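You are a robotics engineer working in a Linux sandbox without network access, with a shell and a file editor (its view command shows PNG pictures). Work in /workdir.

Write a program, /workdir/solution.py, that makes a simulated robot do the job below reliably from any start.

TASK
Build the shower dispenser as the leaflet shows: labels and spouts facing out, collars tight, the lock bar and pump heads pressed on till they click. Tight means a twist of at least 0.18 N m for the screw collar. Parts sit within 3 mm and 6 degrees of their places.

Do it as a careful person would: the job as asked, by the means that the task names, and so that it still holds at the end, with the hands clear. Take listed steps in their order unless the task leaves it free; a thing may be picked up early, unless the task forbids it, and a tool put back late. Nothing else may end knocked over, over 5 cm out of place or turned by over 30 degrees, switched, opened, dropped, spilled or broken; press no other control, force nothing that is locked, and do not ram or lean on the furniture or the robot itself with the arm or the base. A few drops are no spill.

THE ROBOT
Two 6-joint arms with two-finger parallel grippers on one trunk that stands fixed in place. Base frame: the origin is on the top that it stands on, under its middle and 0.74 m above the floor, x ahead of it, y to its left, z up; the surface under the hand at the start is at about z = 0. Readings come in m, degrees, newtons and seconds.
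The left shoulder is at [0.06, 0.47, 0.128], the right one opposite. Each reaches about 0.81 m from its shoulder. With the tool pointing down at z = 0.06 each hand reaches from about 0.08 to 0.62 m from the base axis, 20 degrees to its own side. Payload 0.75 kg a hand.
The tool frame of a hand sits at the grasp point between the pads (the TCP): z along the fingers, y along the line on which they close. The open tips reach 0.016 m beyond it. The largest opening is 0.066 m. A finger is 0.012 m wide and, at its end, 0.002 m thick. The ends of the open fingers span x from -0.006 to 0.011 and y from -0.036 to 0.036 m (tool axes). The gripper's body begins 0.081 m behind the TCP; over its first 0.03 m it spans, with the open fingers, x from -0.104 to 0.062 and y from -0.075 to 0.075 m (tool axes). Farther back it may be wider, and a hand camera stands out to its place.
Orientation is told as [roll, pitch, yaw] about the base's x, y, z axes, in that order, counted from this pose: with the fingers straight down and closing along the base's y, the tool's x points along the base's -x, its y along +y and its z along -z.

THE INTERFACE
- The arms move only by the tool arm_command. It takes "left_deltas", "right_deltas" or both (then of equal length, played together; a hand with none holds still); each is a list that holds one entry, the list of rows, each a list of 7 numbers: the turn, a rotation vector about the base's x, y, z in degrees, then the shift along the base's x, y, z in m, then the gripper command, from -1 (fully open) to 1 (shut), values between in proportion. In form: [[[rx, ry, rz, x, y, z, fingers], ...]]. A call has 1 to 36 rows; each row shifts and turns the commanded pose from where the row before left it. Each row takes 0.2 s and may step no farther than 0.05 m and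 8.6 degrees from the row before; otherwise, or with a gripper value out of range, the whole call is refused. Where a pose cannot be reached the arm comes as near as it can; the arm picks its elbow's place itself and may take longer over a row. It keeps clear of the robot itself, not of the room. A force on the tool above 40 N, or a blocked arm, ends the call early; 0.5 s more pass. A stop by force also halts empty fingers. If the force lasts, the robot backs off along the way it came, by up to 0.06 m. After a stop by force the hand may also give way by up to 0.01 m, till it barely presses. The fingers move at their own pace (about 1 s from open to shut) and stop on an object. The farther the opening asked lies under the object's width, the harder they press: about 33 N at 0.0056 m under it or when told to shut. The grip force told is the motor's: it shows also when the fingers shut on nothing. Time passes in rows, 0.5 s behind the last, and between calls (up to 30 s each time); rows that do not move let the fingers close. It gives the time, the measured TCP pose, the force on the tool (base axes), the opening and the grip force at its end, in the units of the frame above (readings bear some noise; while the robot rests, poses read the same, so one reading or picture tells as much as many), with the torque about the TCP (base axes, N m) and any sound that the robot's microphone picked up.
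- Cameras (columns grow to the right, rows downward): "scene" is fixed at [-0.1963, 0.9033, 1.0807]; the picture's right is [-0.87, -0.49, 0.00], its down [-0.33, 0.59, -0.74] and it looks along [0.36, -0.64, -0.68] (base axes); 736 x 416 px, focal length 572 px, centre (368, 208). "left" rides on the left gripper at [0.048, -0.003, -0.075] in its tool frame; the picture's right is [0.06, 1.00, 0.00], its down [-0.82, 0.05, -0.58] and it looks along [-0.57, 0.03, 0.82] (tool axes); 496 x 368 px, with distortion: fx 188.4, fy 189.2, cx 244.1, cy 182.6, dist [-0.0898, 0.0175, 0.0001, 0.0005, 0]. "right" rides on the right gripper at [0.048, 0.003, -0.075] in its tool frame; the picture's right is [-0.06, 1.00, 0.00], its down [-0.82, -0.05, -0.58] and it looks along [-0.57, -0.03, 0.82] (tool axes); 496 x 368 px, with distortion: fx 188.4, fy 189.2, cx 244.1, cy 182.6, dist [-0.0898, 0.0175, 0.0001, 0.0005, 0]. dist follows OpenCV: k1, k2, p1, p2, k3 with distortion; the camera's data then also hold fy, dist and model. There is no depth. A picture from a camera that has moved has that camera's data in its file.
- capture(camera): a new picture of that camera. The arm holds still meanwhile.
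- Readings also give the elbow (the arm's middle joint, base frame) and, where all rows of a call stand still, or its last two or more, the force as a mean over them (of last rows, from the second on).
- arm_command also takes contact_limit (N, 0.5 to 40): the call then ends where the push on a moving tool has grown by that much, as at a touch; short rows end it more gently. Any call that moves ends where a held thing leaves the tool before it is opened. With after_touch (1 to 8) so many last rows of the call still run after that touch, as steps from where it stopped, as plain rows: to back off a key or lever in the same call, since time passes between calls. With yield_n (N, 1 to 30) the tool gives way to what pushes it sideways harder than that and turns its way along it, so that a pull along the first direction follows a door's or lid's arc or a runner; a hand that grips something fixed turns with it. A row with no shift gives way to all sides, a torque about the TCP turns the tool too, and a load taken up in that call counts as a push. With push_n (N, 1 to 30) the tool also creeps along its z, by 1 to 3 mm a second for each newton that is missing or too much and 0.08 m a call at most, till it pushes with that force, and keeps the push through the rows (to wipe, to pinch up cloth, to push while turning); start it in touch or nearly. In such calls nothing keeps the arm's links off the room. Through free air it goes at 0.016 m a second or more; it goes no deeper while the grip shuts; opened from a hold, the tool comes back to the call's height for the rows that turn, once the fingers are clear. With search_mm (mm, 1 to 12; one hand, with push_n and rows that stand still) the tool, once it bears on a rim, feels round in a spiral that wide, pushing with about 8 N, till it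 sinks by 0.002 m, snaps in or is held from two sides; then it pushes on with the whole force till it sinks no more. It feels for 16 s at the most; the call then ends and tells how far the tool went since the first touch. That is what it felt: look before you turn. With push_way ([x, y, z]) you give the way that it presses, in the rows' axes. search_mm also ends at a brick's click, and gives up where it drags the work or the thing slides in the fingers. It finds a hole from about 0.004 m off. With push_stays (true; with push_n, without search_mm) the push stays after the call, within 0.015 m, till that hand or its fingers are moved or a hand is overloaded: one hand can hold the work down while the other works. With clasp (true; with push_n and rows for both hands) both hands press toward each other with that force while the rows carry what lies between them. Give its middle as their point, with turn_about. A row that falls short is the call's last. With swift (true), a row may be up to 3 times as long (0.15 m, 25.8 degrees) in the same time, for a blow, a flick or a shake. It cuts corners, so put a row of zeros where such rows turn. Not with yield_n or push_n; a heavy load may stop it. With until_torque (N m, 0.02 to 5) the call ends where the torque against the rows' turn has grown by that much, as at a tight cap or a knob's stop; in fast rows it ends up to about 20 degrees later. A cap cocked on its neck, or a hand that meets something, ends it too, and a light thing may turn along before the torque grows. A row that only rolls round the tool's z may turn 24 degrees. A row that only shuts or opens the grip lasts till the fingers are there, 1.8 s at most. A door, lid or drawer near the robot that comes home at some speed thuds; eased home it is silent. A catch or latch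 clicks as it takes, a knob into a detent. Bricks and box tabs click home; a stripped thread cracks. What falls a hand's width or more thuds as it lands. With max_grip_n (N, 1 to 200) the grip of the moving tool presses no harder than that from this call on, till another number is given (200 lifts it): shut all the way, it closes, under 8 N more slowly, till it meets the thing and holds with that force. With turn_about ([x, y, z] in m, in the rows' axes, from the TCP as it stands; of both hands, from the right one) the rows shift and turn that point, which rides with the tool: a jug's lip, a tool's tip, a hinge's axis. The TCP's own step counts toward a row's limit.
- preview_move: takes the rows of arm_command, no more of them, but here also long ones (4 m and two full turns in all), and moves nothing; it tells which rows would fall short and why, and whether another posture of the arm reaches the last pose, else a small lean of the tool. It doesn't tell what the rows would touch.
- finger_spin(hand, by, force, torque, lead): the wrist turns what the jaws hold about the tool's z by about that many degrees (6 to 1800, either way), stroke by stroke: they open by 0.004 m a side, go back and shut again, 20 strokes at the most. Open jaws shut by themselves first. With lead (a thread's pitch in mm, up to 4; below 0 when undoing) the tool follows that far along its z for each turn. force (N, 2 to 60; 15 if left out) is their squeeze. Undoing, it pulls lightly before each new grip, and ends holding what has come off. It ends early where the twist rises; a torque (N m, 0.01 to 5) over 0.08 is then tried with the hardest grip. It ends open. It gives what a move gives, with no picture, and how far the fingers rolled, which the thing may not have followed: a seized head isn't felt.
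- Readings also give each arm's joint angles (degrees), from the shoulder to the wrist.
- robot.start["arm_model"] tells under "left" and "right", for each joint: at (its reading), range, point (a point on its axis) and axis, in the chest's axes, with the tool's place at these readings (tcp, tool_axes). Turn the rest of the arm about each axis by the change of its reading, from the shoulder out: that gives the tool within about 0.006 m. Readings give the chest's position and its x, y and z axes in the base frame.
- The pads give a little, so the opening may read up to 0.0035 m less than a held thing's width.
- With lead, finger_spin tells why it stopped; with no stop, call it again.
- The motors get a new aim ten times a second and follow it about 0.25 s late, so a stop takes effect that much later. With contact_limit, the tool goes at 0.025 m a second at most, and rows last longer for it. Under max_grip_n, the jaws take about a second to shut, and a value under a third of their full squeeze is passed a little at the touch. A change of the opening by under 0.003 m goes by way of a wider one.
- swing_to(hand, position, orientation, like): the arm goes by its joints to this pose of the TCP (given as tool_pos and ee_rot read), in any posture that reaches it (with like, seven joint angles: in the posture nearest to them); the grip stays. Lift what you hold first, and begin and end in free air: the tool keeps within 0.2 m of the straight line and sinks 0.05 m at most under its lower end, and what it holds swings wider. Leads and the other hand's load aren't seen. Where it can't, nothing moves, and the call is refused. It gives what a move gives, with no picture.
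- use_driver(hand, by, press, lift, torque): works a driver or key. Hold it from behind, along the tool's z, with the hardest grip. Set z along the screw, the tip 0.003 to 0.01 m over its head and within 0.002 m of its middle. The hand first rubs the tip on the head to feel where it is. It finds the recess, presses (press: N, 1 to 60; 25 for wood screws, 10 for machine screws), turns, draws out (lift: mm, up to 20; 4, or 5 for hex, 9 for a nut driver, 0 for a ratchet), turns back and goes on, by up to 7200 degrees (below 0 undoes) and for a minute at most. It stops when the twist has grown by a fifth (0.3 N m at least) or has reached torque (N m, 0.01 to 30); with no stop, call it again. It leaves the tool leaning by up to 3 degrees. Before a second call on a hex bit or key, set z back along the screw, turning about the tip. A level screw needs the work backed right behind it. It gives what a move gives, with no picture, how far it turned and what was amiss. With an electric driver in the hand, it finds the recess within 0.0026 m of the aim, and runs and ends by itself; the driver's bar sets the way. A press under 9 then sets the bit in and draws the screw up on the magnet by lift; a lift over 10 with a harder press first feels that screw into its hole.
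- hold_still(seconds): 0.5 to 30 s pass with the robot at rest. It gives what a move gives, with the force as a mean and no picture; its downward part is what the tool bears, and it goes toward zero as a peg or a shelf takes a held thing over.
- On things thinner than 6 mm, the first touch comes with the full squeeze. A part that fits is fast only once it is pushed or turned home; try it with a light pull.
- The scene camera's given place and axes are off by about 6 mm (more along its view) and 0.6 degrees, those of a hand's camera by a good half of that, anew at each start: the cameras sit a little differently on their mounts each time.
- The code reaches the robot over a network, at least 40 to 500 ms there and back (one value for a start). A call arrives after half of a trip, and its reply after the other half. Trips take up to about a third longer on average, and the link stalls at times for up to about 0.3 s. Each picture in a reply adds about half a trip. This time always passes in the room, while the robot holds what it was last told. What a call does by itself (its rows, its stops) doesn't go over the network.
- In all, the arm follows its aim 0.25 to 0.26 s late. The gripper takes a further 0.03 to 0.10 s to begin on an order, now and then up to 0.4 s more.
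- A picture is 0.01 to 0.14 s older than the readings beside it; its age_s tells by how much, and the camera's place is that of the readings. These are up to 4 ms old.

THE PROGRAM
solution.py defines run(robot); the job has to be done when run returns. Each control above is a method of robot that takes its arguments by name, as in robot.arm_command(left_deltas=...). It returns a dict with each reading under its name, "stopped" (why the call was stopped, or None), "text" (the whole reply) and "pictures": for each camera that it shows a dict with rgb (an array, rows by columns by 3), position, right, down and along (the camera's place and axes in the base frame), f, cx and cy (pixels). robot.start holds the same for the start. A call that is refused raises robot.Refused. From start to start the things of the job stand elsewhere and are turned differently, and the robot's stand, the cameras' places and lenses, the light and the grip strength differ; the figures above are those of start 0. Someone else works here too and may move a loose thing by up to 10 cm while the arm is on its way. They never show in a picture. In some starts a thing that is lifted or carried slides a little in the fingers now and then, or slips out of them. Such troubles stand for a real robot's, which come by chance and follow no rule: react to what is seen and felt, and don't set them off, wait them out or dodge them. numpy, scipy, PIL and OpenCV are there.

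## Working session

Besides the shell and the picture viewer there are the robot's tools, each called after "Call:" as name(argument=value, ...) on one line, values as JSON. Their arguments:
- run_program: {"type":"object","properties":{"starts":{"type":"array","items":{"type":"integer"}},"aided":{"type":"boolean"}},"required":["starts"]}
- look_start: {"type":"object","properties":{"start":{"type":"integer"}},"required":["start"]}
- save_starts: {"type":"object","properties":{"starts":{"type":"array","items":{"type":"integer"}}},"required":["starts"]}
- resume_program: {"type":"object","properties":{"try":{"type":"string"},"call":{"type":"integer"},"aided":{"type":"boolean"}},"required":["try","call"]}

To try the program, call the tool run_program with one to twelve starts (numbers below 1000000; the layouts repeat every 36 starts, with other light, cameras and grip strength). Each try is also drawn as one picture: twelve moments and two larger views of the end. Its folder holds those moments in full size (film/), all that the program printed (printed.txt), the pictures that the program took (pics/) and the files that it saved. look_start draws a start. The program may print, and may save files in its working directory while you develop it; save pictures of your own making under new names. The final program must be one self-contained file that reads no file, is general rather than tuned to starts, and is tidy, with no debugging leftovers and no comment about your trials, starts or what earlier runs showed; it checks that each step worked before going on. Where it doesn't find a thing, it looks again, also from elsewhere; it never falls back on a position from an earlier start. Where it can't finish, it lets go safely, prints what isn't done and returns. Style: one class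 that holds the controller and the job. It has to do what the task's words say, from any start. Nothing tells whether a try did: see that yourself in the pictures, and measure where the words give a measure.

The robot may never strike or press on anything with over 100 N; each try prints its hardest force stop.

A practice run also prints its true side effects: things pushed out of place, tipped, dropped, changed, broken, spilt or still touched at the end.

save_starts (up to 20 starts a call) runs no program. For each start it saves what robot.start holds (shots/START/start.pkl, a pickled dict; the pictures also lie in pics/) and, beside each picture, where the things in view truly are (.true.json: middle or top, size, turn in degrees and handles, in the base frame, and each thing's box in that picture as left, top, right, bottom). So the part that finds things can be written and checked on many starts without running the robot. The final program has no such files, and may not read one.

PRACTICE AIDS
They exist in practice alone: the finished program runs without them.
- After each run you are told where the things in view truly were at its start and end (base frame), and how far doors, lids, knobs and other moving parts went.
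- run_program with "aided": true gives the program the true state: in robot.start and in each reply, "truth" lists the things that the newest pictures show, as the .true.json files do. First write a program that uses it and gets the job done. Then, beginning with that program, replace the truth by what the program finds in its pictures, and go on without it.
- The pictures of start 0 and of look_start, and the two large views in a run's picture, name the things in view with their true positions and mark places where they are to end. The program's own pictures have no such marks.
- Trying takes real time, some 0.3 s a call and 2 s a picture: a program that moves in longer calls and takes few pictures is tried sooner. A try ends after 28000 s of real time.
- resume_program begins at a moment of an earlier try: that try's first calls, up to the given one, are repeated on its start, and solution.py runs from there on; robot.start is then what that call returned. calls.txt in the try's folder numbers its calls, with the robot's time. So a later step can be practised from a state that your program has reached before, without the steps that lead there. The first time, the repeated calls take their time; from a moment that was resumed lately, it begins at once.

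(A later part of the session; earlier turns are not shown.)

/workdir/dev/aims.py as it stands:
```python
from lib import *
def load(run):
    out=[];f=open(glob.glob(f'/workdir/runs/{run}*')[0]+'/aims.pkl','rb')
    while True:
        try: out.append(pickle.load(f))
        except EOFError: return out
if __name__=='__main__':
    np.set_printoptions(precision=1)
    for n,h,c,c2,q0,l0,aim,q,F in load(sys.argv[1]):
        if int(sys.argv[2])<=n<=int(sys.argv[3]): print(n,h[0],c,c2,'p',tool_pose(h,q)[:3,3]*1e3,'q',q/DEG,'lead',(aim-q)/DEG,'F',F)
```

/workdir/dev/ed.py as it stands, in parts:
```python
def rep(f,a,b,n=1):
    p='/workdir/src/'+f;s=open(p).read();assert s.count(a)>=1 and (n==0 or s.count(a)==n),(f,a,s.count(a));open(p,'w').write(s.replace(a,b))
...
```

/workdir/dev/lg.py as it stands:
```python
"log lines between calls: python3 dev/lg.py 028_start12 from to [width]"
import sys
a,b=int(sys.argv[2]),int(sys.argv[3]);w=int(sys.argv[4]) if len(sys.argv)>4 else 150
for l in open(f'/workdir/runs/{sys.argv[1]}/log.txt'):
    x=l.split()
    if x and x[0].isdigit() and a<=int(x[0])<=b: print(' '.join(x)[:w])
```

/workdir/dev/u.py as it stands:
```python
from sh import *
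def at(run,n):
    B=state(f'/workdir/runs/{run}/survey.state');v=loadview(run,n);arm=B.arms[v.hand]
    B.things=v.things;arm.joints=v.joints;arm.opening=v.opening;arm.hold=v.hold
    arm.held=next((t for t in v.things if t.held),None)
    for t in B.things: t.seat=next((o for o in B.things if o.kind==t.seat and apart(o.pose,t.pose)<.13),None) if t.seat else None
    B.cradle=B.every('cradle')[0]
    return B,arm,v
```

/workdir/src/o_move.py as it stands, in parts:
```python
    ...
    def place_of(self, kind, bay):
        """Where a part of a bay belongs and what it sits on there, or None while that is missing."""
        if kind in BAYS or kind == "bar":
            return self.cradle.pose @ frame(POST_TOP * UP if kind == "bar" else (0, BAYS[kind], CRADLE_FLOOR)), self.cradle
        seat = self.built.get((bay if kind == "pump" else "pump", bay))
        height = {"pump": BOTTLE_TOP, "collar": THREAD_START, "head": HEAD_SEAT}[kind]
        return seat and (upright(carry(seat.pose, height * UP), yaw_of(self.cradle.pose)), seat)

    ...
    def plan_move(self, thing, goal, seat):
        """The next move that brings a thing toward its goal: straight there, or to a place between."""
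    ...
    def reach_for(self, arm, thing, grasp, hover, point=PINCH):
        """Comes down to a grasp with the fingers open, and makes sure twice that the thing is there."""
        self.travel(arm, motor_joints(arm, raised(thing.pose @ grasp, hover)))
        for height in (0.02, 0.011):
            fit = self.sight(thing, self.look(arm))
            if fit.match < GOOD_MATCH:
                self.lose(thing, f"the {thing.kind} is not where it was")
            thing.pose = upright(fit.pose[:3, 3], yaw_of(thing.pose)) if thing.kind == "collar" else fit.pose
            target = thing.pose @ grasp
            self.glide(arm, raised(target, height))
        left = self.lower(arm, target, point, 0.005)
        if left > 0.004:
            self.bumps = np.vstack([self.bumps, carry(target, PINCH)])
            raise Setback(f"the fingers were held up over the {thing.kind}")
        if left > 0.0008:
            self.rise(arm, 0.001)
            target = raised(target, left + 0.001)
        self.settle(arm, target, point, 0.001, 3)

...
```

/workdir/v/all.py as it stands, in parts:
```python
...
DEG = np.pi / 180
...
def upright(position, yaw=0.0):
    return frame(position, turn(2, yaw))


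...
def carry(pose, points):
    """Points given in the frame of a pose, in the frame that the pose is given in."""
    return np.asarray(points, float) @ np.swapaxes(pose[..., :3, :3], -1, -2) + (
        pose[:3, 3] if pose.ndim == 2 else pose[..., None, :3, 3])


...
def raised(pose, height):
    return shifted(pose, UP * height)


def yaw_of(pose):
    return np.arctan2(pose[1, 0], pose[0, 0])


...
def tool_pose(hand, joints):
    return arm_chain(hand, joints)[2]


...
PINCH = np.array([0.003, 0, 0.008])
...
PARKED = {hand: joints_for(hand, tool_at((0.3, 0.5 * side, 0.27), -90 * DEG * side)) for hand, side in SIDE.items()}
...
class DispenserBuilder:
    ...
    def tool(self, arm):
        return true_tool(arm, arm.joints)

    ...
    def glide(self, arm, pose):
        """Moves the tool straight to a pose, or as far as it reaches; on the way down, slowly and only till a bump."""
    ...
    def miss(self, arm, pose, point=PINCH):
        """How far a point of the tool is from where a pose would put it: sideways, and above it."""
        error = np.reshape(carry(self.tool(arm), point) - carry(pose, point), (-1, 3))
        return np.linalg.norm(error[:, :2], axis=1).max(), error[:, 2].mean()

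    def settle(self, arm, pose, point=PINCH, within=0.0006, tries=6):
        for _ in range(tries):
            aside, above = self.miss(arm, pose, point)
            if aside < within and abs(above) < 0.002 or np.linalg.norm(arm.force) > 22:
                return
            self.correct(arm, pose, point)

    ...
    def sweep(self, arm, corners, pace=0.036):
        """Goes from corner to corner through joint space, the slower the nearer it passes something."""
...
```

View /workdir/v/a.png

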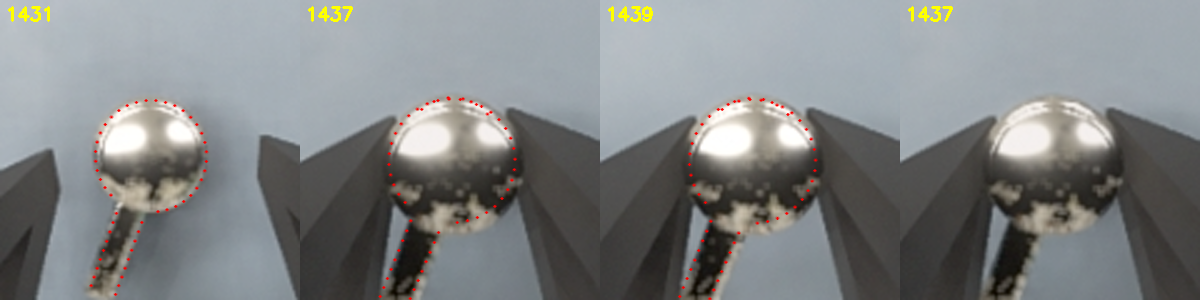

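```bash
cd /workdir/dev; python3 lg.py 030_start24 835 875 150; echo; python3 lg.py 030_start27 565 590 150; echo; python3 lg.py 030_start25 385 430 150; echo;  python3 lg.py 030_start28 392 410 150
```

```text
837 roll -23 -23 [0.3 0.3 0.7] [-1.7 5. -1.6] tq -0.02 lead -0.2
838 sight/grip_collar collar m0.77/52 [ 0.2 -2. -0. ] [ 0.6 -0.6 -1.1] T [0.3, 0.032, 0.146] y-7 t0 z0.137 137.3
841 shut 32.0 32.9
842 # arm_command {'stopped': 'stopped in row 20 (left hand): the torque grew by the amount asked'}
842 roll 42 18 [0.6 0.5 0.2] [ 3.3 -4.8 4.5] tq 0.05 lead 0.0
843 # arm_command {'stopped': 'stopped in row 10 (left hand): the torque grew by the amount asked'}
843 roll 24 5 [ 1. 1.1 -0.3] [ 3.6 -5.3 4.3] tq -0.01 lead 0.0
847 sight/confirm collar m0.75/39 [-1.2 -0.8 -3.2] [-0.2 -0.1 -0.7] T [0.3, 0.032, 0.146] y-22 t0 z0.137 136.7
847 MOVE bar left 4.2 l-0 y270 z8.5 l-0 y90 z8.5 RELAY [242.9 420.1 13.7] t 1579
851 sight/reach_for bar m0.94/96 [ 0. 0.6 -0.1] [-0.1 0.1 0.2] T [0.174, 0.035, 0.003] y-99 t0 z0.0 0.1
853 sight/reach_for bar m0.90/96 [0. 0.1 0. ] [0.3 0.2 0. ] T [0.174, 0.035, 0.003] y-99 t0 z0.0 0.1
856 lower (0.4 10.5) (0.4 0.0) [-0.6 -0.7 11. ]
857 shut 53.8 32.5
859 held bar m0.88/91 [ 1.1 -0.1 -1.1] [-0.7 -0.6 0.6] T [0.177, 0.035, 0.03] y-100 t2 z0.022 27.7
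863 held bar m0.86/89 [0.1 0. 0.1] [0. 0.1 0.1] T [0.234, 0.331, 0.06] y-90 t0 z0.056 57.6
867 # arm_command {'stopped': 'stopped in row 3 (left hand): the held thing left the tool'}
868 SETBACK the bar slipped out of the fingers 1625.0
871 look_at seek
873 add bar [249.3 367.5 10.4] -7 4 m0.92/121 T [0.246, 0.368, 0.014] y-97 t3 z0.004
873 MOVE bar left 1.5 l-0 y90 z-2.0 l-0 y270 z-2.0 t 1632

569 sight/reach_for bar m0.96/72 [-0.3 0.1 0.1] [-0.6 0.8 0.7] T [0.175, 0.186, 0.011] y-28 t5 z0.0 8.1
571 sight/reach_for bar m0.90/72 [ 0.1 0. -0. ] [0.1 0.2 0.1] T [0.175, 0.186, 0.011] y-28 t5 z0.0 8.2
575 lower (3.1 11.5) (0.4 -1.5) [ 0.9 -0.2 1.7]
576 shut 53.6 33.2
578 held bar m0.29/68 [0.5 0.9 1.2] [-0.6 0. 1.6] T [0.179, 0.184, 0.011] y-28 t5 z0.0 43.8
579 # arm_command {'stopped': 'stopped in row 1 (left hand): the held thing left the tool'}
580 SETBACK the bar slipped out of the fingers 1082.7
583 look_at seek
585 add bar [182.7 183.1 7.5] 62 3 m0.97/127 T [0.179, 0.184, 0.011] y-28 t5 z0.0
585 MOVE bar left 6.5 l-0 y270 z8.5 l-0 y270 z8.5 RELAY [243.1 219.2 13.7] t 1091
587 sight/reach_for bar m0.94/72 [-1.5 0.8 -0. ] [-0.5 0.6 0.5] T [0.179, 0.184, 0.011] y-28 t5 z0.0 8.0
589 sight/reach_for bar m0.95/72 [-0.8 0.5 -0.1] [-0.2 -0. 0.2] T [0.179, 0.184, 0.011] y-28 t5 z0.0 8.2

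385 # arm_command {'stopped': 'stopped in row 5 (left hand): the torque grew by the amount asked'}
385 roll 249 11 [ 0. 0. -0.1] [ 0.3 0.4 -0.3] tq -0.03 lead 0.0
388 roll -10 -10 [ 0.2 -0.3 0.2] [-1.4 1.3 -0.6] tq 0.01 lead -0.6
389 sight/grip_collar collar m0.89/57 [-0.9 0.3 4.2] [0.5 0.1 0.2] T [0.25, 0.118, 0.149] y129 t0 z0.14 140.0
395 shut 32.2 33.0
397 roll 42 42 [ 0.5 -0.1 -0.4] [ 0.9 -0.8 1.2] tq 0.03 lead 0.2
400 roll -43 -43 [ 0.8 -1.3 0.1] [ 1. 0.2 -1. ] tq -0.02 lead -0.2
401 sight/grip_collar collar m0.88/56 [-0.6 0.4 -0.7] [-0.9 0.4 -0.3] T [0.249, 0.118, 0.149] y87 t0 z0.14 139.7
405 shut 33.3 12.4
406 roll 249 249 [ 0.8 -0.5 -1.3] [-0.5 0.6 1.2] tq 0.04 lead 0.5
409 roll -249 -249 [ 0.1 -0.7 0.9] [-1.1 1.2 -1.2] tq -0.01 lead -0.4
410 sight/grip_collar collar m0.90/54 [-0.4 0.3 -1.7] [ 0.3 -0.5 -0.1] T [0.25, 0.118, 0.147] y-162 t0 z0.138 137.5
414 shut 32.6 17.7
415 # arm_command {'stopped': 'stopped in row 26 (left hand): the held thing left the tool'}
415 roll 249 179 [13. 10.3 2.1] [ 0.2 2.1 -0.4] tq -0.01 lead 0.0
417 SETBACK the fingers came off the collar 840.0
424 sight/reach_for collar m0.92/58 [-0.5 0.4 -0.6] [ 0.8 1.1 -0.4] T [0.251, 0.119, 0.146] y113 t0 z0.137 137.0
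426 sight/reach_for collar m0.91/56 [-1.1 0.5 1.6] [ 0.1 0.2 -0.4] T [0.251, 0.119, 0.146] y113 t0 z0.137 136.6
429 lower (1.9 10.6) (0.8 -1.1) [ 0.8 -1.3 3.1]
430 roll -10 -10 [-2.4 -1. -1.2] [-2.3 4.1 0.5] tq -0.03 lead -0.6

393 sight/confirm collar m0.88/58 [-1. 0.2 -0.9] [-0.1 -1.9 -1.2] T [0.299, 0.069, 0.152] y155 t0 z0.143 143.1
398 sight/reach_for collar m0.85/57 [-1. -0.2 0.6] [ 0.2 -0.2 -0.1] T [0.299, 0.069, 0.152] y155 t0 z0.143 143.0
400 sight/reach_for collar m0.96/52 [-0.5 -0.1 0. ] [-0.4 -0.1 -0.1] T [0.299, 0.069, 0.152] y155 t0 z0.143 142.8
403 lower (8.6 19.5) (3.1 19.4) [ 2.3 1.2 14.9]
403 SETBACK the fingers were held up over the collar 603.5
408 sight/reach_for collar m0.79/56 [-0.4 -0.2 2.5] [ 1. -0.8 0.3] T [0.3, 0.068, 0.152] y155 t0 z0.143 143.2
410 sight/reach_for collar m0.74/57 [ 0.3 -0.3 3.4] [ 0.1 0.3 -0. ] T [0.3, 0.068, 0.152] y155 t0 z0.143 143.1
```

```bash
cd /workdir/dev; python3 aims.py 030_start28 386 404 | cut -c1-220; sed -n '388,405p' ../runs/030_start28/calls.txt | cut -c1-120
```

```text
386 r correct lower p [296.5  79.  163.5] q [66.9 35.9 51.6 -0.7 70.9 -9.3] lead [ 0.2 -2.1  0.4 -0.2 -0.9  0. ] F [ 4.4 10.8  1.7]
387 r correct lower p [296.8  79.8 161.6] q [67.  35.7 52.3 -0.9 69.9 -9. ] lead [ 0.2 -2.   0.4 -0.  -0.7 -0.3] F [ 5.6 10.9  3. ]
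388 r correct lower p [296.6  79.6 161.6] q [67.  35.4 52.9 -0.9 69.4 -9.1] lead [ 0.2 -1.8  0.5  0.1 -0.8 -0.3] F [4.3 9.  3.6]
389 r correct lower p [296.6  79.8 161.6] q [67.  35.2 53.3 -0.8 68.9 -9.4] lead [ 0.3 -1.6  0.4  0.  -0.6 -0.2] F [3.8 7.1 5.1]
392 r follow glide p [296.   79.2 205.6] q [67.  37.1 41.3 -0.9 79.5 -8.7] lead [ 0.  -0.1 -1.6 -0.1  0.5  0.2] F [-4.6 -9.9 -4.8]
394 r follow sweep p [318.6 -20.6 282.7] q [ 59.4  19.3  55.7   1.8  83.7 -15.9] lead [ 0.1 -1.4 -0.5 -0.   0.3  0.1] F [3.7 8.9 4. ]
395 r follow sweep p [ 298.9 -500.2  270.2] q [ -7.  -21.9 104.   -0.2  97.9 -96.9] lead [-0.3 -0.7 -0.2  0.   0.2 -0.4] F [ 4.4 -0.2  1.4]
396 l follow sweep p [316.2  80.1 195.6] q [ -51.7   19.5   70.4  -11.7   87.7 -115. ] lead [-0.9 -1.   0.4  0.1 -1.1 -0.7] F [-4.   5.4 -2.8]
397 l follow sweep p [305.1  71.4 183.8] q [ -57.4   22.3   67.5   -2.4   90.7 -123.3] lead [-0.9 -0.9  0.2  0.4 -0.4 -0.7] F [-4.9  6.3 -2.4]
399 l follow glide p [306.5  71.8 178.3] q [ -57.3   22.3   68.6   -2.2   89.4 -123.1] lead [-1.1 -2.5  1.   0.3 -0.7 -0.9] F [ 5.9 -8.1  2. ]
401 l follow glide p [307.3  71.8 178.1] q [ -57.2   21.6   69.7   -2.3   88.  -123. ] lead [-1.2 -1.7  1.6  0.4 -1.  -1.1] F [ 4.9 -5.6  8.6]
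402 l correct lower p [303.4  72.2 177.9] q [ -57.5   21.    70.7   -2.5   87.5 -123.8] lead [-1.5 -0.7  1.4  0.2 -0.6 -0.7] F [ 2.  -0.9  8.6]
403 l correct lower p [301.6  71.9 178. ] q [ -57.7   21.    70.7   -2.4   87.6 -123.9] lead [-1.8  0.2  1.7  0.3 -0.7 -0.6] F [ 2.3  1.2 14.9]
388 578.9 s arm_command
389 580.2 s arm_command
390 581.4 s arm_command
391 582.2 s swing_to
392 584.2 s arm_command
393 584.3 s capture
394 586.8 s arm_command
395 590.8 s arm_command
396 596.5 s arm_command
397 597.9 s arm_command
398 598.0 s capture
399 599.5 s arm_command
400 599.6 s capture
401 601.1 s arm_command
402 602.3 s arm_command
403 603.5 s arm_command
404 605.4 s arm_command
405 606.2 s swing_to
```

```bash
cd /workdir/dev; cat > e1.py <<'E'
from ed import *
rep('o_move.py','''            target = thing.pose @ grasp
            self.glide(arm, raised(target, height))
''','''            target = thing.pose @ grasp
            self.settle(arm, raised(target, self.miss(arm, target, point)[1]), point, 0.004, 3)
            self.glide(arm, raised(target, height))
''')
E
python3 e1.py; cd ..; python3 dev/mk.py dev/dbg.py; cd dev; cat > t1.py <<'E'
from u import *
import time
B,arm,v=at('030_start21',669);bar=arm.held;arm.held=None;B.restless=0;B.bumps=np.zeros((0,3));B.built={}
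bar.pose=upright((0.377,0.272,0),7*DEG);bar.seat=None
def gs(g): return 'l%.0f y%.0f z%.1f'%(np.arcsin(-g.tool[2,0])/DEG,yaw_of(g.tool)/DEG+180,carry(g.tool,PINCH)[2]*1e3)
t=time.time();m=B.plan_move(bar,*B.place_of('bar','bar'));print(m.cost,m.goal[:3,3],gs(m.take),gs(m.leave),time.time()-t)
bar.pose=m.goal;m=B.plan_move(bar,*B.place_of('bar','bar'));print(m.cost,m.goal[:3,3],gs(m.take),gs(m.leave))
class R:
    pass
got=[]
B.follow=lambda arm,path,**k: got.append(path)
t=time.time();B.sweep(arm,[PARKED['left']]);print(len(got[0]),time.time()-t,np.round(np.linalg.norm(np.diff(tool_pose('left',got[0])[:,:3,3],axis=0),axis=1)*1e3),np.abs(got[0][-1]-PARKED['left']).max())
E
python3 t1.py
```

```text
1954 lines
4.355986473770005 [0.2  0.35 0.01] l-0 y270 z8.5 l-0 y270 z8.5 9.256631135940552
1.330074393965842 [0.25 0.05 0.13] l-0 y270 z-2.0 l-0 y270 z-2.0
8 0.016264677047729492 [36. 36. 36. 36. 36. 36. 38.] 0.0
```

Call:
run_program(starts=[21,23,30,31,32,33,34,35], aided=true)

```text
start 21: the program crashed; ended at 1477 s after 781 calls; force stops 0; side effects: pump bar is still touched; picture: runs/031_start21/film.png
truly, at the start (base frame, m): orange dispenser bottle middle [0.083, 0.074, 0.071], turned 41.0 degrees; dip tube pump middle [0.345, -0.18, 0.094], turned -90.0 degrees; white dispenser bottle middle [0.118, 0.265, 0.071], turned -81.0 degrees; dip tube pump middle [0.345, -0.24, 0.094], turned -90.0 degrees; green dispenser bottle middle [0.277, 0.366, 0.071], turned 95.0 degrees; dip tube pump middle [0.345, -0.3, 0.094], turned -90.0 degrees; screw collar middle [0.4, 0.062, 0.009], turned 4.0 degrees; pump head middle [0.104, -0.16, 0.011], turned 60.0 degrees; screw collar middle [0.412, -0.255, 0.009], turned 87.0 degrees; pump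 head middle [0.168, 0.0, 0.011], turned 168.0 degrees; screw collar middle [0.253, -0.373, 0.009], turned -81.0 degrees; pump head middle [0.019, -0.296, 0.011], turned 8.0 degrees; lock bar middle [0.377, 0.272, 0.003], turned 97.0 degrees; leaflet middle [0.587, 0.046, 0.133], turned -88.0 degrees
truly, at the end (base frame, m): orange dispenser bottle middle [0.25, 0.118, 0.079], turned -94.0 degrees; dip tube pump middle [0.25, 0.118, 0.106], turned -39.0 degrees; white dispenser bottle middle [0.25, 0.05, 0.079], turned -93.0 degrees; dip tube pump middle [0.249, 0.05, 0.106], turned -64.0 degrees; green dispenser bottle middle [0.25, -0.018, 0.079], turned -93.0 degrees; dip tube pump middle [0.25, -0.018, 0.106], turned -69.0 degrees; screw collar middle [0.25, 0.118, 0.146], turned -20.0 degrees; pump head middle [0.104, -0.16, 0.011], turned 60.0 degrees; screw collar middle [0.25, -0.018, 0.146], turned 52.0 degrees; pump head middle [0.168, 0.0, 0.011], turned 168.0 degrees; screw collar middle [0.25, 0.05, 0.146], turned -111.0 degrees; pump head middle [0.019, -0.296, 0.011], turned 8.0 degrees; lock bar middle [0.204, 0.304, 0.027], turned 90.0 degrees
Setback: the white bottle's label does not face out
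Setback: the white bottle's label does not face out
Setback: the white bottle's label was not found
Setback: the collar is not where it was
Traceback (most recent call last):
  File "solution.py", line 1953, in run
    B=Dev(robot);B.build();B.save('end');B.robot.capture(camera='scene')
                 ~~~~~~~^^
  File "solution.py", line 1850, in build
    while steps and self.insist(steps[0][1]):
                    ~~~~~~~~~~~^^^^^^^^^^^^^
  File "solution.py", line 1942, in insist
    return super().insist(traced,*a)
           ~~~~~~~~~~~~~~^^^^^^^^^^^
  File "solution.py", line 1836, in insist
    step()
    ~~~~^^
  File "solution.py", line 1937, in traced
    try: step()
         ~~~~^^
  File "solution.py", line 1730, in install
    self.put(move.arm, move.goal @ move.leave.tool @ inverse(move.take.tool), move.seat)
    ~~~~~~~~^^^^^^^^^^^^^^^^^^^^^^^^^^^^^^^^^^^^^^^^^^^^^^^^^^^^^^^^^^^^^^^^^^^^^^^^^^^^
  File "solution.py", line 1665, in put
    self.lower(arm, raised(seen @ inverse(arm.hold), -0.003), stride=0.003)
    ~~~~~~~~~~^^^^^^^^^^^^^^^^^^^^^^^^^^^^^^^^^^^^^^^^^^^^^^^^^^^^^^^^^^^^^
TypeError: Dev.lower() got an unexpected keyword argument 'stride'

start 23: the program crashed; ended at 367 s after 200 calls; force stops 0; side effects: pump bottle is still touched; picture: runs/031_start23/film.png
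truly, at the start (base frame, m): orange dispenser bottle middle [0.272, 0.094, 0.071], turned -106.0 degrees; dip tube pump middle [0.345, -0.38, 0.094], turned -90.0 degrees; white dispenser bottle middle [0.114, 0.123, 0.071], turned -132.0 degrees; dip tube pump middle [0.345, -0.44, 0.094], turned -90.0 degrees; green dispenser bottle middle [0.338, -0.114, 0.071], turned -37.0 degrees; dip tube pump middle [0.345, -0.5, 0.094], turned -90.0 degrees; screw collar middle [0.168, -0.39, 0.009], turned -169.0 degrees; pump head middle [0.287, -0.429, 0.011], turned 139.0 degrees; screw collar middle [0.468, -0.515, 0.009], turned 72.0 degrees; pump head middle [0.375, -0.586, 0.011], turned 138.0 degrees; screw collar middle [0.411, -0.316, 0.009], turned -6.0 degrees; pump head middle [0.33, -0.239, 0.011], turned -175.0 degrees; lock bar middle [0.16, 0.244, 0.012], turned 7.0 degrees
truly, at the end (base frame, m): orange dispenser bottle middle [0.249, -0.083, 0.079], turned -90.0 degrees; dip tube pump middle [0.345, -0.38, 0.094], turned -90.0 degrees; white dispenser bottle middle [0.251, -0.15, 0.079], turned -91.0 degrees; dip tube pump middle [0.345, -0.44, 0.094], turned -90.0 degrees; green dispenser bottle middle [0.15, -0.225, 0.079], turned 68.0 degrees; dip tube pump middle [0.345, -0.5, 0.094], turned -90.0 degrees; screw collar middle [0.168, -0.39, 0.009], turned -169.0 degrees; pump head middle [0.287, -0.429, 0.011], turned 139.0 degrees; screw collar middle [0.468, -0.515, 0.009], turned 72.0 degrees; screw collar middle [0.411, -0.316, 0.009], turned -6.0 degrees; pump head middle [0.33, -0.239, 0.011], turned -175.0 degrees; lock bar middle [0.16, 0.244, 0.012], turned 7.0 degrees; leaflet middle [0.576, -0.135, 0.133], turned -85.0 degrees
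Setback: the green does not go into its place
Traceback (most recent call last):
  File "solution.py", line 1953, in run
    B=Dev(robot);B.build();B.save('end');B.robot.capture(camera='scene')
                 ~~~~~~~^^
  File "solution.py", line 1850, in build
    while steps and self.insist(steps[0][1]):
                    ~~~~~~~~~~~^^^^^^^^^^^^^
  File "solution.py", line 1942, in insist
    return super().insist(traced,*a)
           ~~~~~~~~~~~~~~^^^^^^^^^^^
  File "solution.py", line 1835, in insist
    self.recover()
    ~~~~~~~~~~~~^^
  File "solution.py", line 1703, in recover
    self.put_aside(arm)
    ~~~~~~~~~~~~~~^^^^^
  File "solution.py", line 1689, in put_aside
    self.put(arm, goal, seat, strict=False)
    ~~~~~~~~^^^^^^^^^^^^^^^^^^^^^^^^^^^^^^^
  File "solution.py", line 1665, in put
    self.lower(arm, raised(seen @ inverse(arm.hold), -0.003), stride=0.003)
    ~~~~~~~~~~^^^^^^^^^^^^^^^^^^^^^^^^^^^^^^^^^^^^^^^^^^^^^^^^^^^^^^^^^^^^^
TypeError: Dev.lower() got an unexpected keyword argument 'stride'

start 30: the program crashed; ended at 1210 s after 730 calls; force stops 0; side effects: pump bar is still touched; picture: runs/031_start30/film.png
truly, at the start (base frame, m): orange dispenser bottle middle [0.377, 0.511, 0.071], turned -16.0 degrees; dip tube pump middle [0.395, -0.13, 0.094], turned -90.0 degrees; white dispenser bottle middle [0.45, 0.238, 0.071], turned -27.0 degrees; dip tube pump middle [0.395, -0.19, 0.094], turned -90.0 degrees; green dispenser bottle middle [0.347, 0.403, 0.071], turned 160.0 degrees; dip tube pump middle [0.395, -0.25, 0.094], turned -90.0 degrees; screw collar middle [0.404, 0.021, 0.009], turned -160.0 degrees; pump head middle [0.133, -0.257, 0.011], turned -55.0 degrees; screw collar middle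 [0.333, -0.213, 0.009], turned -23.0 degrees; pump head middle [0.196, -0.09, 0.011], turned 80.0 degrees; screw collar middle [0.383, -0.338, 0.009], turned 134.0 degrees; pump head middle [0.149, -0.022, 0.011], turned -165.0 degrees; lock bar middle [0.122, 0.197, 0.003], turned 111.0 degrees; leaflet middle [0.616, 0.044, 0.133], turned -94.0 degrees
truly, at the end (base frame, m): orange dispenser bottle middle [0.3, 0.168, 0.079], turned -93.0 degrees; dip tube pump middle [0.3, 0.168, 0.106], turned -77.0 degrees; white dispenser bottle middle [0.3, 0.1, 0.079], turned -94.0 degrees; dip tube pump middle [0.299, 0.1, 0.106], turned -67.0 degrees; green dispenser bottle middle [0.3, 0.032, 0.079], turned -93.0 degrees; dip tube pump middle [0.3, 0.032, 0.106], turned -66.0 degrees; screw collar middle [0.3, 0.168, 0.146], turned 112.0 degrees; pump head middle [0.133, -0.257, 0.011], turned -55.0 degrees; screw collar middle [0.3, 0.1, 0.146], turned 87.0 degrees; pump head middle [0.196, -0.09, 0.011], turned 80.0 degrees; screw collar middle [0.3, 0.032, 0.146], turned 103.0 degrees; pump head middle [0.149, -0.022, 0.011], turned -165.0 degrees; lock bar middle [0.252, 0.353, 0.028], turned 90.0 degrees
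Setback: the collar is not where it was
Setback: the fingers came off the collar
Traceback (most recent call last):
  File "solution.py", line 1953, in run
    B=Dev(robot);B.build();B.save('end');B.robot.capture(camera='scene')
                 ~~~~~~~^^
  File "solution.py", line 1850, in build
    while steps and self.insist(steps[0][1]):
                    ~~~~~~~~~~~^^^^^^^^^^^^^
  File "solution.py", line 1942, in insist
    return super().insist(traced,*a)
           ~~~~~~~~~~~~~~^^^^^^^^^^^
  File "solution.py", line 1836, in insist
    step()
    ~~~~^^
  File "solution.py", line 1937, in traced
    try: step()
         ~~~~^^
  File "solution.py", line 1730, in install
    self.put(move.arm, move.goal @ move.leave.tool @ inverse(move.take.tool), move.seat)
    ~~~~~~~~^^^^^^^^^^^^^^^^^^^^^^^^^^^^^^^^^^^^^^^^^^^^^^^^^^^^^^^^^^^^^^^^^^^^^^^^^^^^
  File "solution.py", line 1665, in put
    self.lower(arm, raised(seen @ inverse(arm.hold), -0.003), stride=0.003)
    ~~~~~~~~~~^^^^^^^^^^^^^^^^^^^^^^^^^^^^^^^^^^^^^^^^^^^^^^^^^^^^^^^^^^^^^
TypeError: Dev.lower() got an unexpected keyword argument 'stride'

start 31: the program crashed; ended at 302 s after 153 calls; force stops 0; side effects: pump bottle is still touched; picture: runs/031_start31/film.png
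truly, at the start (base frame, m): orange dispenser bottle middle [0.382, 0.255, 0.071], turned -138.0 degrees; dip tube pump middle [0.345, -0.23, 0.094], turned -90.0 degrees; white dispenser bottle middle [0.361, 0.023, 0.071], turned 140.0 degrees; dip tube pump middle [0.345, -0.29, 0.094], turned -90.0 degrees; green dispenser bottle middle [0.083, 0.301, 0.071], turned -111.0 degrees; dip tube pump middle [0.345, -0.35, 0.094], turned -90.0 degrees; screw collar middle [0.441, -0.095, 0.009], turned 42.0 degrees; pump head middle [0.403, -0.208, 0.011], turned 108.0 degrees; screw collar middle [0.149, 0.096, 0.009], turned -1.0 degrees; pump head middle [0.56, -0.276, 0.011], turned 121.0 degrees; screw collar middle [0.111, -0.2, 0.009], turned -61.0 degrees; pump head middle [0.258, -0.32, 0.011], turned -155.0 degrees; lock bar middle [0.153, 0.188, 0.011], turned -172.0 degrees; leaflet middle [0.584, 0.022, 0.133], turned -89.0 degrees
truly, at the end (base frame, m): orange dispenser bottle middle [0.249, 0.069, 0.079], turned -90.0 degrees; dip tube pump middle [0.345, -0.23, 0.094], turned -90.0 degrees; white dispenser bottle middle [0.251, 0.0, 0.079], turned -89.0 degrees; dip tube pump middle [0.345, -0.29, 0.094], turned -90.0 degrees; green dispenser bottle middle [0.083, 0.301, 0.083], turned -111.0 degrees; dip tube pump middle [0.345, -0.35, 0.094], turned -90.0 degrees; screw collar middle [0.441, -0.095, 0.009], turned 42.0 degrees; pump head middle [0.403, -0.208, 0.011], turned 108.0 degrees; screw collar middle [0.149, 0.096, 0.009], turned -1.0 degrees; pump head middle [0.56, -0.276, 0.011], turned 121.0 degrees; screw collar middle [0.111, -0.2, 0.009], turned -61.0 degrees; pump head middle [0.258, -0.32, 0.011], turned -155.0 degrees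; lock bar middle [0.153, 0.188, 0.011], turned -172.0 degrees
Traceback (most recent call last):
  File "solution.py", line 1953, in run
    B=Dev(robot);B.build();B.save('end');B.robot.capture(camera='scene')
                 ~~~~~~~^^
  File "solution.py", line 1850, in build
    while steps and self.insist(steps[0][1]):
                    ~~~~~~~~~~~^^^^^^^^^^^^^
  File "solution.py", line 1942, in insist
    return super().insist(traced,*a)
           ~~~~~~~~~~~~~~^^^^^^^^^^^
  File "solution.py", line 1836, in insist
    step()
    ~~~~^^
  File "solution.py", line 1937, in traced
    try: step()
         ~~~~^^
  File "solution.py", line 1737, in fit_bottle
    bottle = self.install(bay, bay)
  File "solution.py", line 1729, in install
    self.pick(move.arm, thing, move.take)
    ~~~~~~~~~^^^^^^^^^^^^^^^^^^^^^^^^^^^^
  File "solution.py", line 1588, in pick
    self.put(arm, place, None, strict=False)
    ~~~~~~~~^^^^^^^^^^^^^^^^^^^^^^^^^^^^^^^^
  File "solution.py", line 1665, in put
    self.lower(arm, raised(seen @ inverse(arm.hold), -0.003), stride=0.003)
    ~~~~~~~~~~^^^^^^^^^^^^^^^^^^^^^^^^^^^^^^^^^^^^^^^^^^^^^^^^^^^^^^^^^^^^^
TypeError: Dev.lower() got an unexpected keyword argument 'stride'

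start 32: the program crashed; ended at 1075 s after 669 calls; force stops 0; side effects: pump bar is still touched; picture: runs/031_start32/film.png
truly, at the start (base frame, m): orange dispenser bottle middle [0.447, 0.158, 0.071], turned -146.0 degrees; dip tube pump middle [0.395, -0.23, 0.094], turned -90.0 degrees; white dispenser bottle middle [0.514, 0.408, 0.071], turned -143.0 degrees; dip tube pump middle [0.395, -0.29, 0.094], turned -90.0 degrees; green dispenser bottle middle [0.399, 0.007, 0.071], turned -79.0 degrees; dip tube pump middle [0.395, -0.35, 0.094], turned -90.0 degrees; screw collar middle [0.225, 0.077, 0.009], turned 129.0 degrees; pump head middle [0.227, -0.43, 0.011], turned -135.0 degrees; screw collar middle [0.488, -0.065, 0.009], turned 123.0 degrees; pump head middle [0.197, -0.284, 0.011], turned -168.0 degrees; screw collar middle [0.162, 0.04, 0.009], turned -39.0 degrees; pump head middle [0.402, -0.114, 0.011], turned 131.0 degrees; lock bar middle [0.262, 0.43, 0.011], turned 121.0 degrees; leaflet middle [0.639, -0.015, 0.133], turned -89.0 degrees
truly, at the end (base frame, m): orange dispenser bottle middle [0.3, 0.068, 0.079], turned -93.0 degrees; dip tube pump middle [0.3, 0.068, 0.106], turned -35.0 degrees; white dispenser bottle middle [0.3, 0.0, 0.079], turned -93.0 degrees; dip tube pump middle [0.299, 0.0, 0.106], turned -63.0 degrees; green dispenser bottle middle [0.3, -0.068, 0.079], turned -93.0 degrees; dip tube pump middle [0.3, -0.068, 0.106], turned -50.0 degrees; screw collar middle [0.3, 0.068, 0.146], turned -96.0 degrees; pump head middle [0.227, -0.43, 0.011], turned -135.0 degrees; screw collar middle [0.3, -0.068, 0.146], turned 127.0 degrees; pump head middle [0.197, -0.284, 0.011],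 turned -168.0 degrees; screw collar middle [0.3, 0.0, 0.146], turned -34.0 degrees; pump head middle [0.402, -0.114, 0.011], turned 131.0 degrees; lock bar middle [0.23, 0.302, 0.03], turned 90.0 degrees
Traceback (most recent call last):
  File "solution.py", line 1953, in run
    B=Dev(robot);B.build();B.save('end');B.robot.capture(camera='scene')
                 ~~~~~~~^^
  File "solution.py", line 1850, in build
    while steps and self.insist(steps[0][1]):
                    ~~~~~~~~~~~^^^^^^^^^^^^^
  File "solution.py", line 1942, in insist
    return super().insist(traced,*a)
           ~~~~~~~~~~~~~~^^^^^^^^^^^
  File "solution.py", line 1836, in insist
    step()
    ~~~~^^
  File "solution.py", line 1937, in traced
    try: step()
         ~~~~^^
  File "solution.py", line 1730, in install
    self.put(move.arm, move.goal @ move.leave.tool @ inverse(move.take.tool), move.seat)
    ~~~~~~~~^^^^^^^^^^^^^^^^^^^^^^^^^^^^^^^^^^^^^^^^^^^^^^^^^^^^^^^^^^^^^^^^^^^^^^^^^^^^
  File "solution.py", line 1665, in put
    self.lower(arm, raised(seen @ inverse(arm.hold), -0.003), stride=0.003)
    ~~~~~~~~~~^^^^^^^^^^^^^^^^^^^^^^^^^^^^^^^^^^^^^^^^^^^^^^^^^^^^^^^^^^^^^
TypeError: Dev.lower() got an unexpected keyword argument 'stride'

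start 33: the program crashed; ended at 1401 s after 740 calls; force stops 0; side effects: pump bar is still touched; picture: runs/031_start33/film.png
truly, at the start (base frame, m): orange dispenser bottle middle [0.454, -0.054, 0.071], turned -39.0 degrees; dip tube pump middle [0.395, -0.23, 0.094], turned -90.0 degrees; white dispenser bottle middle [0.134, 0.347, 0.071], turned -167.0 degrees; dip tube pump middle [0.395, -0.29, 0.094], turned -90.0 degrees; green dispenser bottle middle [0.15, -0.036, 0.071], turned -134.0 degrees; dip tube pump middle [0.395, -0.35, 0.094], turned -90.0 degrees; screw collar middle [0.193, 0.056, 0.009], turned -161.0 degrees; pump head middle [0.203, -0.107, 0.011], turned 72.0 degrees; screw collar middle [0.389, 0.042, 0.009], turned -16.0 degrees; pump head middle [0.233, -0.46, 0.011], turned -72.0 degrees; screw collar middle [0.428, -0.415, 0.009], turned 114.0 degrees; pump head middle [0.366, -0.487, 0.011], turned 52.0 degrees; lock bar middle [0.295, 0.502, 0.003], turned -8.0 degrees; leaflet middle [0.651, -0.035, 0.133], turned -88.0 degrees
truly, at the end (base frame, m): orange dispenser bottle middle [0.3, 0.068, 0.079], turned -93.0 degrees; dip tube pump middle [0.3, 0.068, 0.106], turned -44.0 degrees; white dispenser bottle middle [0.3, 0.0, 0.079], turned -93.0 degrees; dip tube pump middle [0.3, 0.0, 0.106], turned -62.0 degrees; green dispenser bottle middle [0.3, -0.068, 0.079], turned -93.0 degrees; dip tube pump middle [0.3, -0.068, 0.106], turned -49.0 degrees; screw collar middle [0.3, 0.068, 0.146], turned -106.0 degrees; pump head middle [0.203, -0.107, 0.011], turned 72.0 degrees; screw collar middle [0.3, 0.0, 0.146], turned 159.0 degrees; pump head middle [0.233, -0.46, 0.011], turned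 -72.0 degrees; screw collar middle [0.3, -0.068, 0.146], turned 90.0 degrees; pump head middle [0.366, -0.487, 0.011], turned 52.0 degrees; lock bar middle [0.232, 0.253, 0.026], turned -90.0 degrees
Traceback (most recent call last):
  File "solution.py", line 1953, in run
    B=Dev(robot);B.build();B.save('end');B.robot.capture(camera='scene')
                 ~~~~~~~^^
  File "solution.py", line 1850, in build
    while steps and self.insist(steps[0][1]):
                    ~~~~~~~~~~~^^^^^^^^^^^^^
  File "solution.py", line 1942, in insist
    return super().insist(traced,*a)
           ~~~~~~~~~~~~~~^^^^^^^^^^^
  File "solution.py", line 1836, in insist
    step()
    ~~~~^^
  File "solution.py", line 1937, in traced
    try: step()
         ~~~~^^
  File "solution.py", line 1730, in install
    self.put(move.arm, move.goal @ move.leave.tool @ inverse(move.take.tool), move.seat)
    ~~~~~~~~^^^^^^^^^^^^^^^^^^^^^^^^^^^^^^^^^^^^^^^^^^^^^^^^^^^^^^^^^^^^^^^^^^^^^^^^^^^^
  File "solution.py", line 1665, in put
    self.lower(arm, raised(seen @ inverse(arm.hold), -0.003), stride=0.003)
    ~~~~~~~~~~^^^^^^^^^^^^^^^^^^^^^^^^^^^^^^^^^^^^^^^^^^^^^^^^^^^^^^^^^^^^^
TypeError: Dev.lower() got an unexpected keyword argument 'stride'

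start 34: the program crashed; ended at 1034 s after 648 calls; force stops 0; side effects: pump bar is still touched; picture: runs/031_start34/film.png
truly, at the start (base frame, m): orange dispenser bottle middle [0.148, 0.052, 0.071], turned 81.0 degrees; dip tube pump middle [0.395, -0.23, 0.094], turned -90.0 degrees; white dispenser bottle middle [0.476, 0.184, 0.071], turned -76.0 degrees; dip tube pump middle [0.395, -0.29, 0.094], turned -90.0 degrees; green dispenser bottle middle [0.446, 0.379, 0.071], turned -32.0 degrees; dip tube pump middle [0.395, -0.35, 0.094], turned -90.0 degrees; screw collar middle [0.467, -0.085, 0.009], turned -158.0 degrees; pump head middle [0.221, -0.251, 0.011], turned 49.0 degrees; screw collar middle [0.246, -0.327, 0.009], turned 53.0 degrees; pump head middle [0.186, -0.162, 0.011], turned -24.0 degrees; screw collar middle [0.154, -0.321, 0.009], turned -41.0 degrees; pump head middle [0.186, -0.019, 0.011], turned 107.0 degrees; lock bar middle [0.13, 0.215, 0.005], turned -144.0 degrees; leaflet middle [0.639, 0.114, 0.133], turned -91.0 degrees
truly, at the end (base frame, m): orange dispenser bottle middle [0.3, 0.068, 0.079], turned -94.0 degrees; dip tube pump middle [0.301, 0.068, 0.106], turned -35.0 degrees; white dispenser bottle middle [0.3, 0.0, 0.079], turned -94.0 degrees; dip tube pump middle [0.3, 0.0, 0.106], turned -64.0 degrees; green dispenser bottle middle [0.3, -0.068, 0.079], turned -93.0 degrees; dip tube pump middle [0.3, -0.068, 0.106], turned -43.0 degrees; screw collar middle [0.3, 0.068, 0.146], turned -158.0 degrees; pump head middle [0.221, -0.251, 0.011], turned 49.0 degrees; screw collar middle [0.3, -0.068, 0.146], turned 53.0 degrees; pump head middle [0.186, -0.162, 0.011], turned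 -24.0 degrees; screw collar middle [0.3, 0.0, 0.146], turned 70.0 degrees; pump head middle [0.186, -0.019, 0.011], turned 107.0 degrees; lock bar middle [0.232, 0.352, 0.029], turned -90.0 degrees
Traceback (most recent call last):
  File "solution.py", line 1953, in run
    B=Dev(robot);B.build();B.save('end');B.robot.capture(camera='scene')
                 ~~~~~~~^^
  File "solution.py", line 1850, in build
    while steps and self.insist(steps[0][1]):
                    ~~~~~~~~~~~^^^^^^^^^^^^^
  File "solution.py", line 1942, in insist
    return super().insist(traced,*a)
           ~~~~~~~~~~~~~~^^^^^^^^^^^
  File "solution.py", line 1836, in insist
    step()
    ~~~~^^
  File "solution.py", line 1937, in traced
    try: step()
         ~~~~^^
  File "solution.py", line 1730, in install
    self.put(move.arm, move.goal @ move.leave.tool @ inverse(move.take.tool), move.seat)
    ~~~~~~~~^^^^^^^^^^^^^^^^^^^^^^^^^^^^^^^^^^^^^^^^^^^^^^^^^^^^^^^^^^^^^^^^^^^^^^^^^^^^
  File "solution.py", line 1665, in put
    self.lower(arm, raised(seen @ inverse(arm.hold), -0.003), stride=0.003)
    ~~~~~~~~~~^^^^^^^^^^^^^^^^^^^^^^^^^^^^^^^^^^^^^^^^^^^^^^^^^^^^^^^^^^^^^
TypeError: Dev.lower() got an unexpected keyword argument 'stride'

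start 35: the program crashed; ended at 1122 s after 627 calls; force stops 0; side effects: pump bar is still touched; picture: runs/031_start35/film.png
truly, at the start (base frame, m): orange dispenser bottle middle [0.165, 0.305, 0.071], turned -135.0 degrees; dip tube pump middle [0.395, -0.23, 0.094], turned -90.0 degrees; white dispenser bottle middle [0.14, 0.16, 0.071], turned -31.0 degrees; dip tube pump middle [0.395, -0.29, 0.094], turned -90.0 degrees; green dispenser bottle middle [0.425, 0.114, 0.071], turned -138.0 degrees; dip tube pump middle [0.395, -0.35, 0.094], turned -90.0 degrees; screw collar middle [0.275, -0.32, 0.009], turned -115.0 degrees; pump head middle [0.536, -0.215, 0.011], turned -121.0 degrees; screw collar middle [0.157, -0.314, 0.009], turned 103.0 degrees; pump head middle [0.468, -0.052, 0.011], turned 72.0 degrees; screw collar middle [0.307, -0.199, 0.009], turned -53.0 degrees; pump head middle [0.363, 0.028, 0.011], turned -101.0 degrees; lock bar middle [0.433, 0.473, 0.003], turned -97.0 degrees; leaflet middle [0.638, 0.083, 0.133], turned -97.0 degrees
truly, at the end (base frame, m): orange dispenser bottle middle [0.3, 0.068, 0.079], turned -93.0 degrees; dip tube pump middle [0.3, 0.069, 0.106], turned -63.0 degrees; white dispenser bottle middle [0.3, 0.0, 0.079], turned -93.0 degrees; dip tube pump middle [0.3, 0.0, 0.106], turned -65.0 degrees; green dispenser bottle middle [0.3, -0.068, 0.079], turned -93.0 degrees; dip tube pump middle [0.3, -0.068, 0.106], turned -60.0 degrees; screw collar middle [0.3, -0.068, 0.146], turned -138.0 degrees; pump head middle [0.536, -0.215, 0.011], turned -121.0 degrees; screw collar middle [0.3, 0.0, 0.146], turned 133.0 degrees; pump head middle [0.468, -0.052, 0.011], turned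 72.0 degrees; screw collar middle [0.3, 0.068, 0.146], turned -13.0 degrees; pump head middle [0.363, 0.028, 0.011], turned -101.0 degrees; lock bar middle [0.231, 0.303, 0.027], turned 89.0 degrees; leaflet middle [0.638, 0.083, 0.133], turned -97.0 degrees
Setback: the white slipped out of the fingers
Traceback (most recent call last):
  File "solution.py", line 1953, in run
    B=Dev(robot);B.build();B.save('end');B.robot.capture(camera='scene')
                 ~~~~~~~^^
  File "solution.py", line 1850, in build
    while steps and self.insist(steps[0][1]):
                    ~~~~~~~~~~~^^^^^^^^^^^^^
  File "solution.py", line 1942, in insist
    return super().insist(traced,*a)
           ~~~~~~~~~~~~~~^^^^^^^^^^^
  File "solution.py", line 1836, in insist
    step()
    ~~~~^^
  File "solution.py", line 1937, in traced
    try: step()
         ~~~~^^
  File "solution.py", line 1730, in install
    self.put(move.arm, move.goal @ move.leave.tool @ inverse(move.take.tool), move.seat)
    ~~~~~~~~^^^^^^^^^^^^^^^^^^^^^^^^^^^^^^^^^^^^^^^^^^^^^^^^^^^^^^^^^^^^^^^^^^^^^^^^^^^^
  File "solution.py", line 1665, in put
    self.lower(arm, raised(seen @ inverse(arm.hold), -0.003), stride=0.003)
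    ~~~~~~~~~~^^^^^^^^^^^^^^^^^^^^^^^^^^^^^^^^^^^^^^^^^^^^^^^^^^^^^^^^^^^^^
TypeError: Dev.lower() got an unexpected keyword argument 'stride'
```

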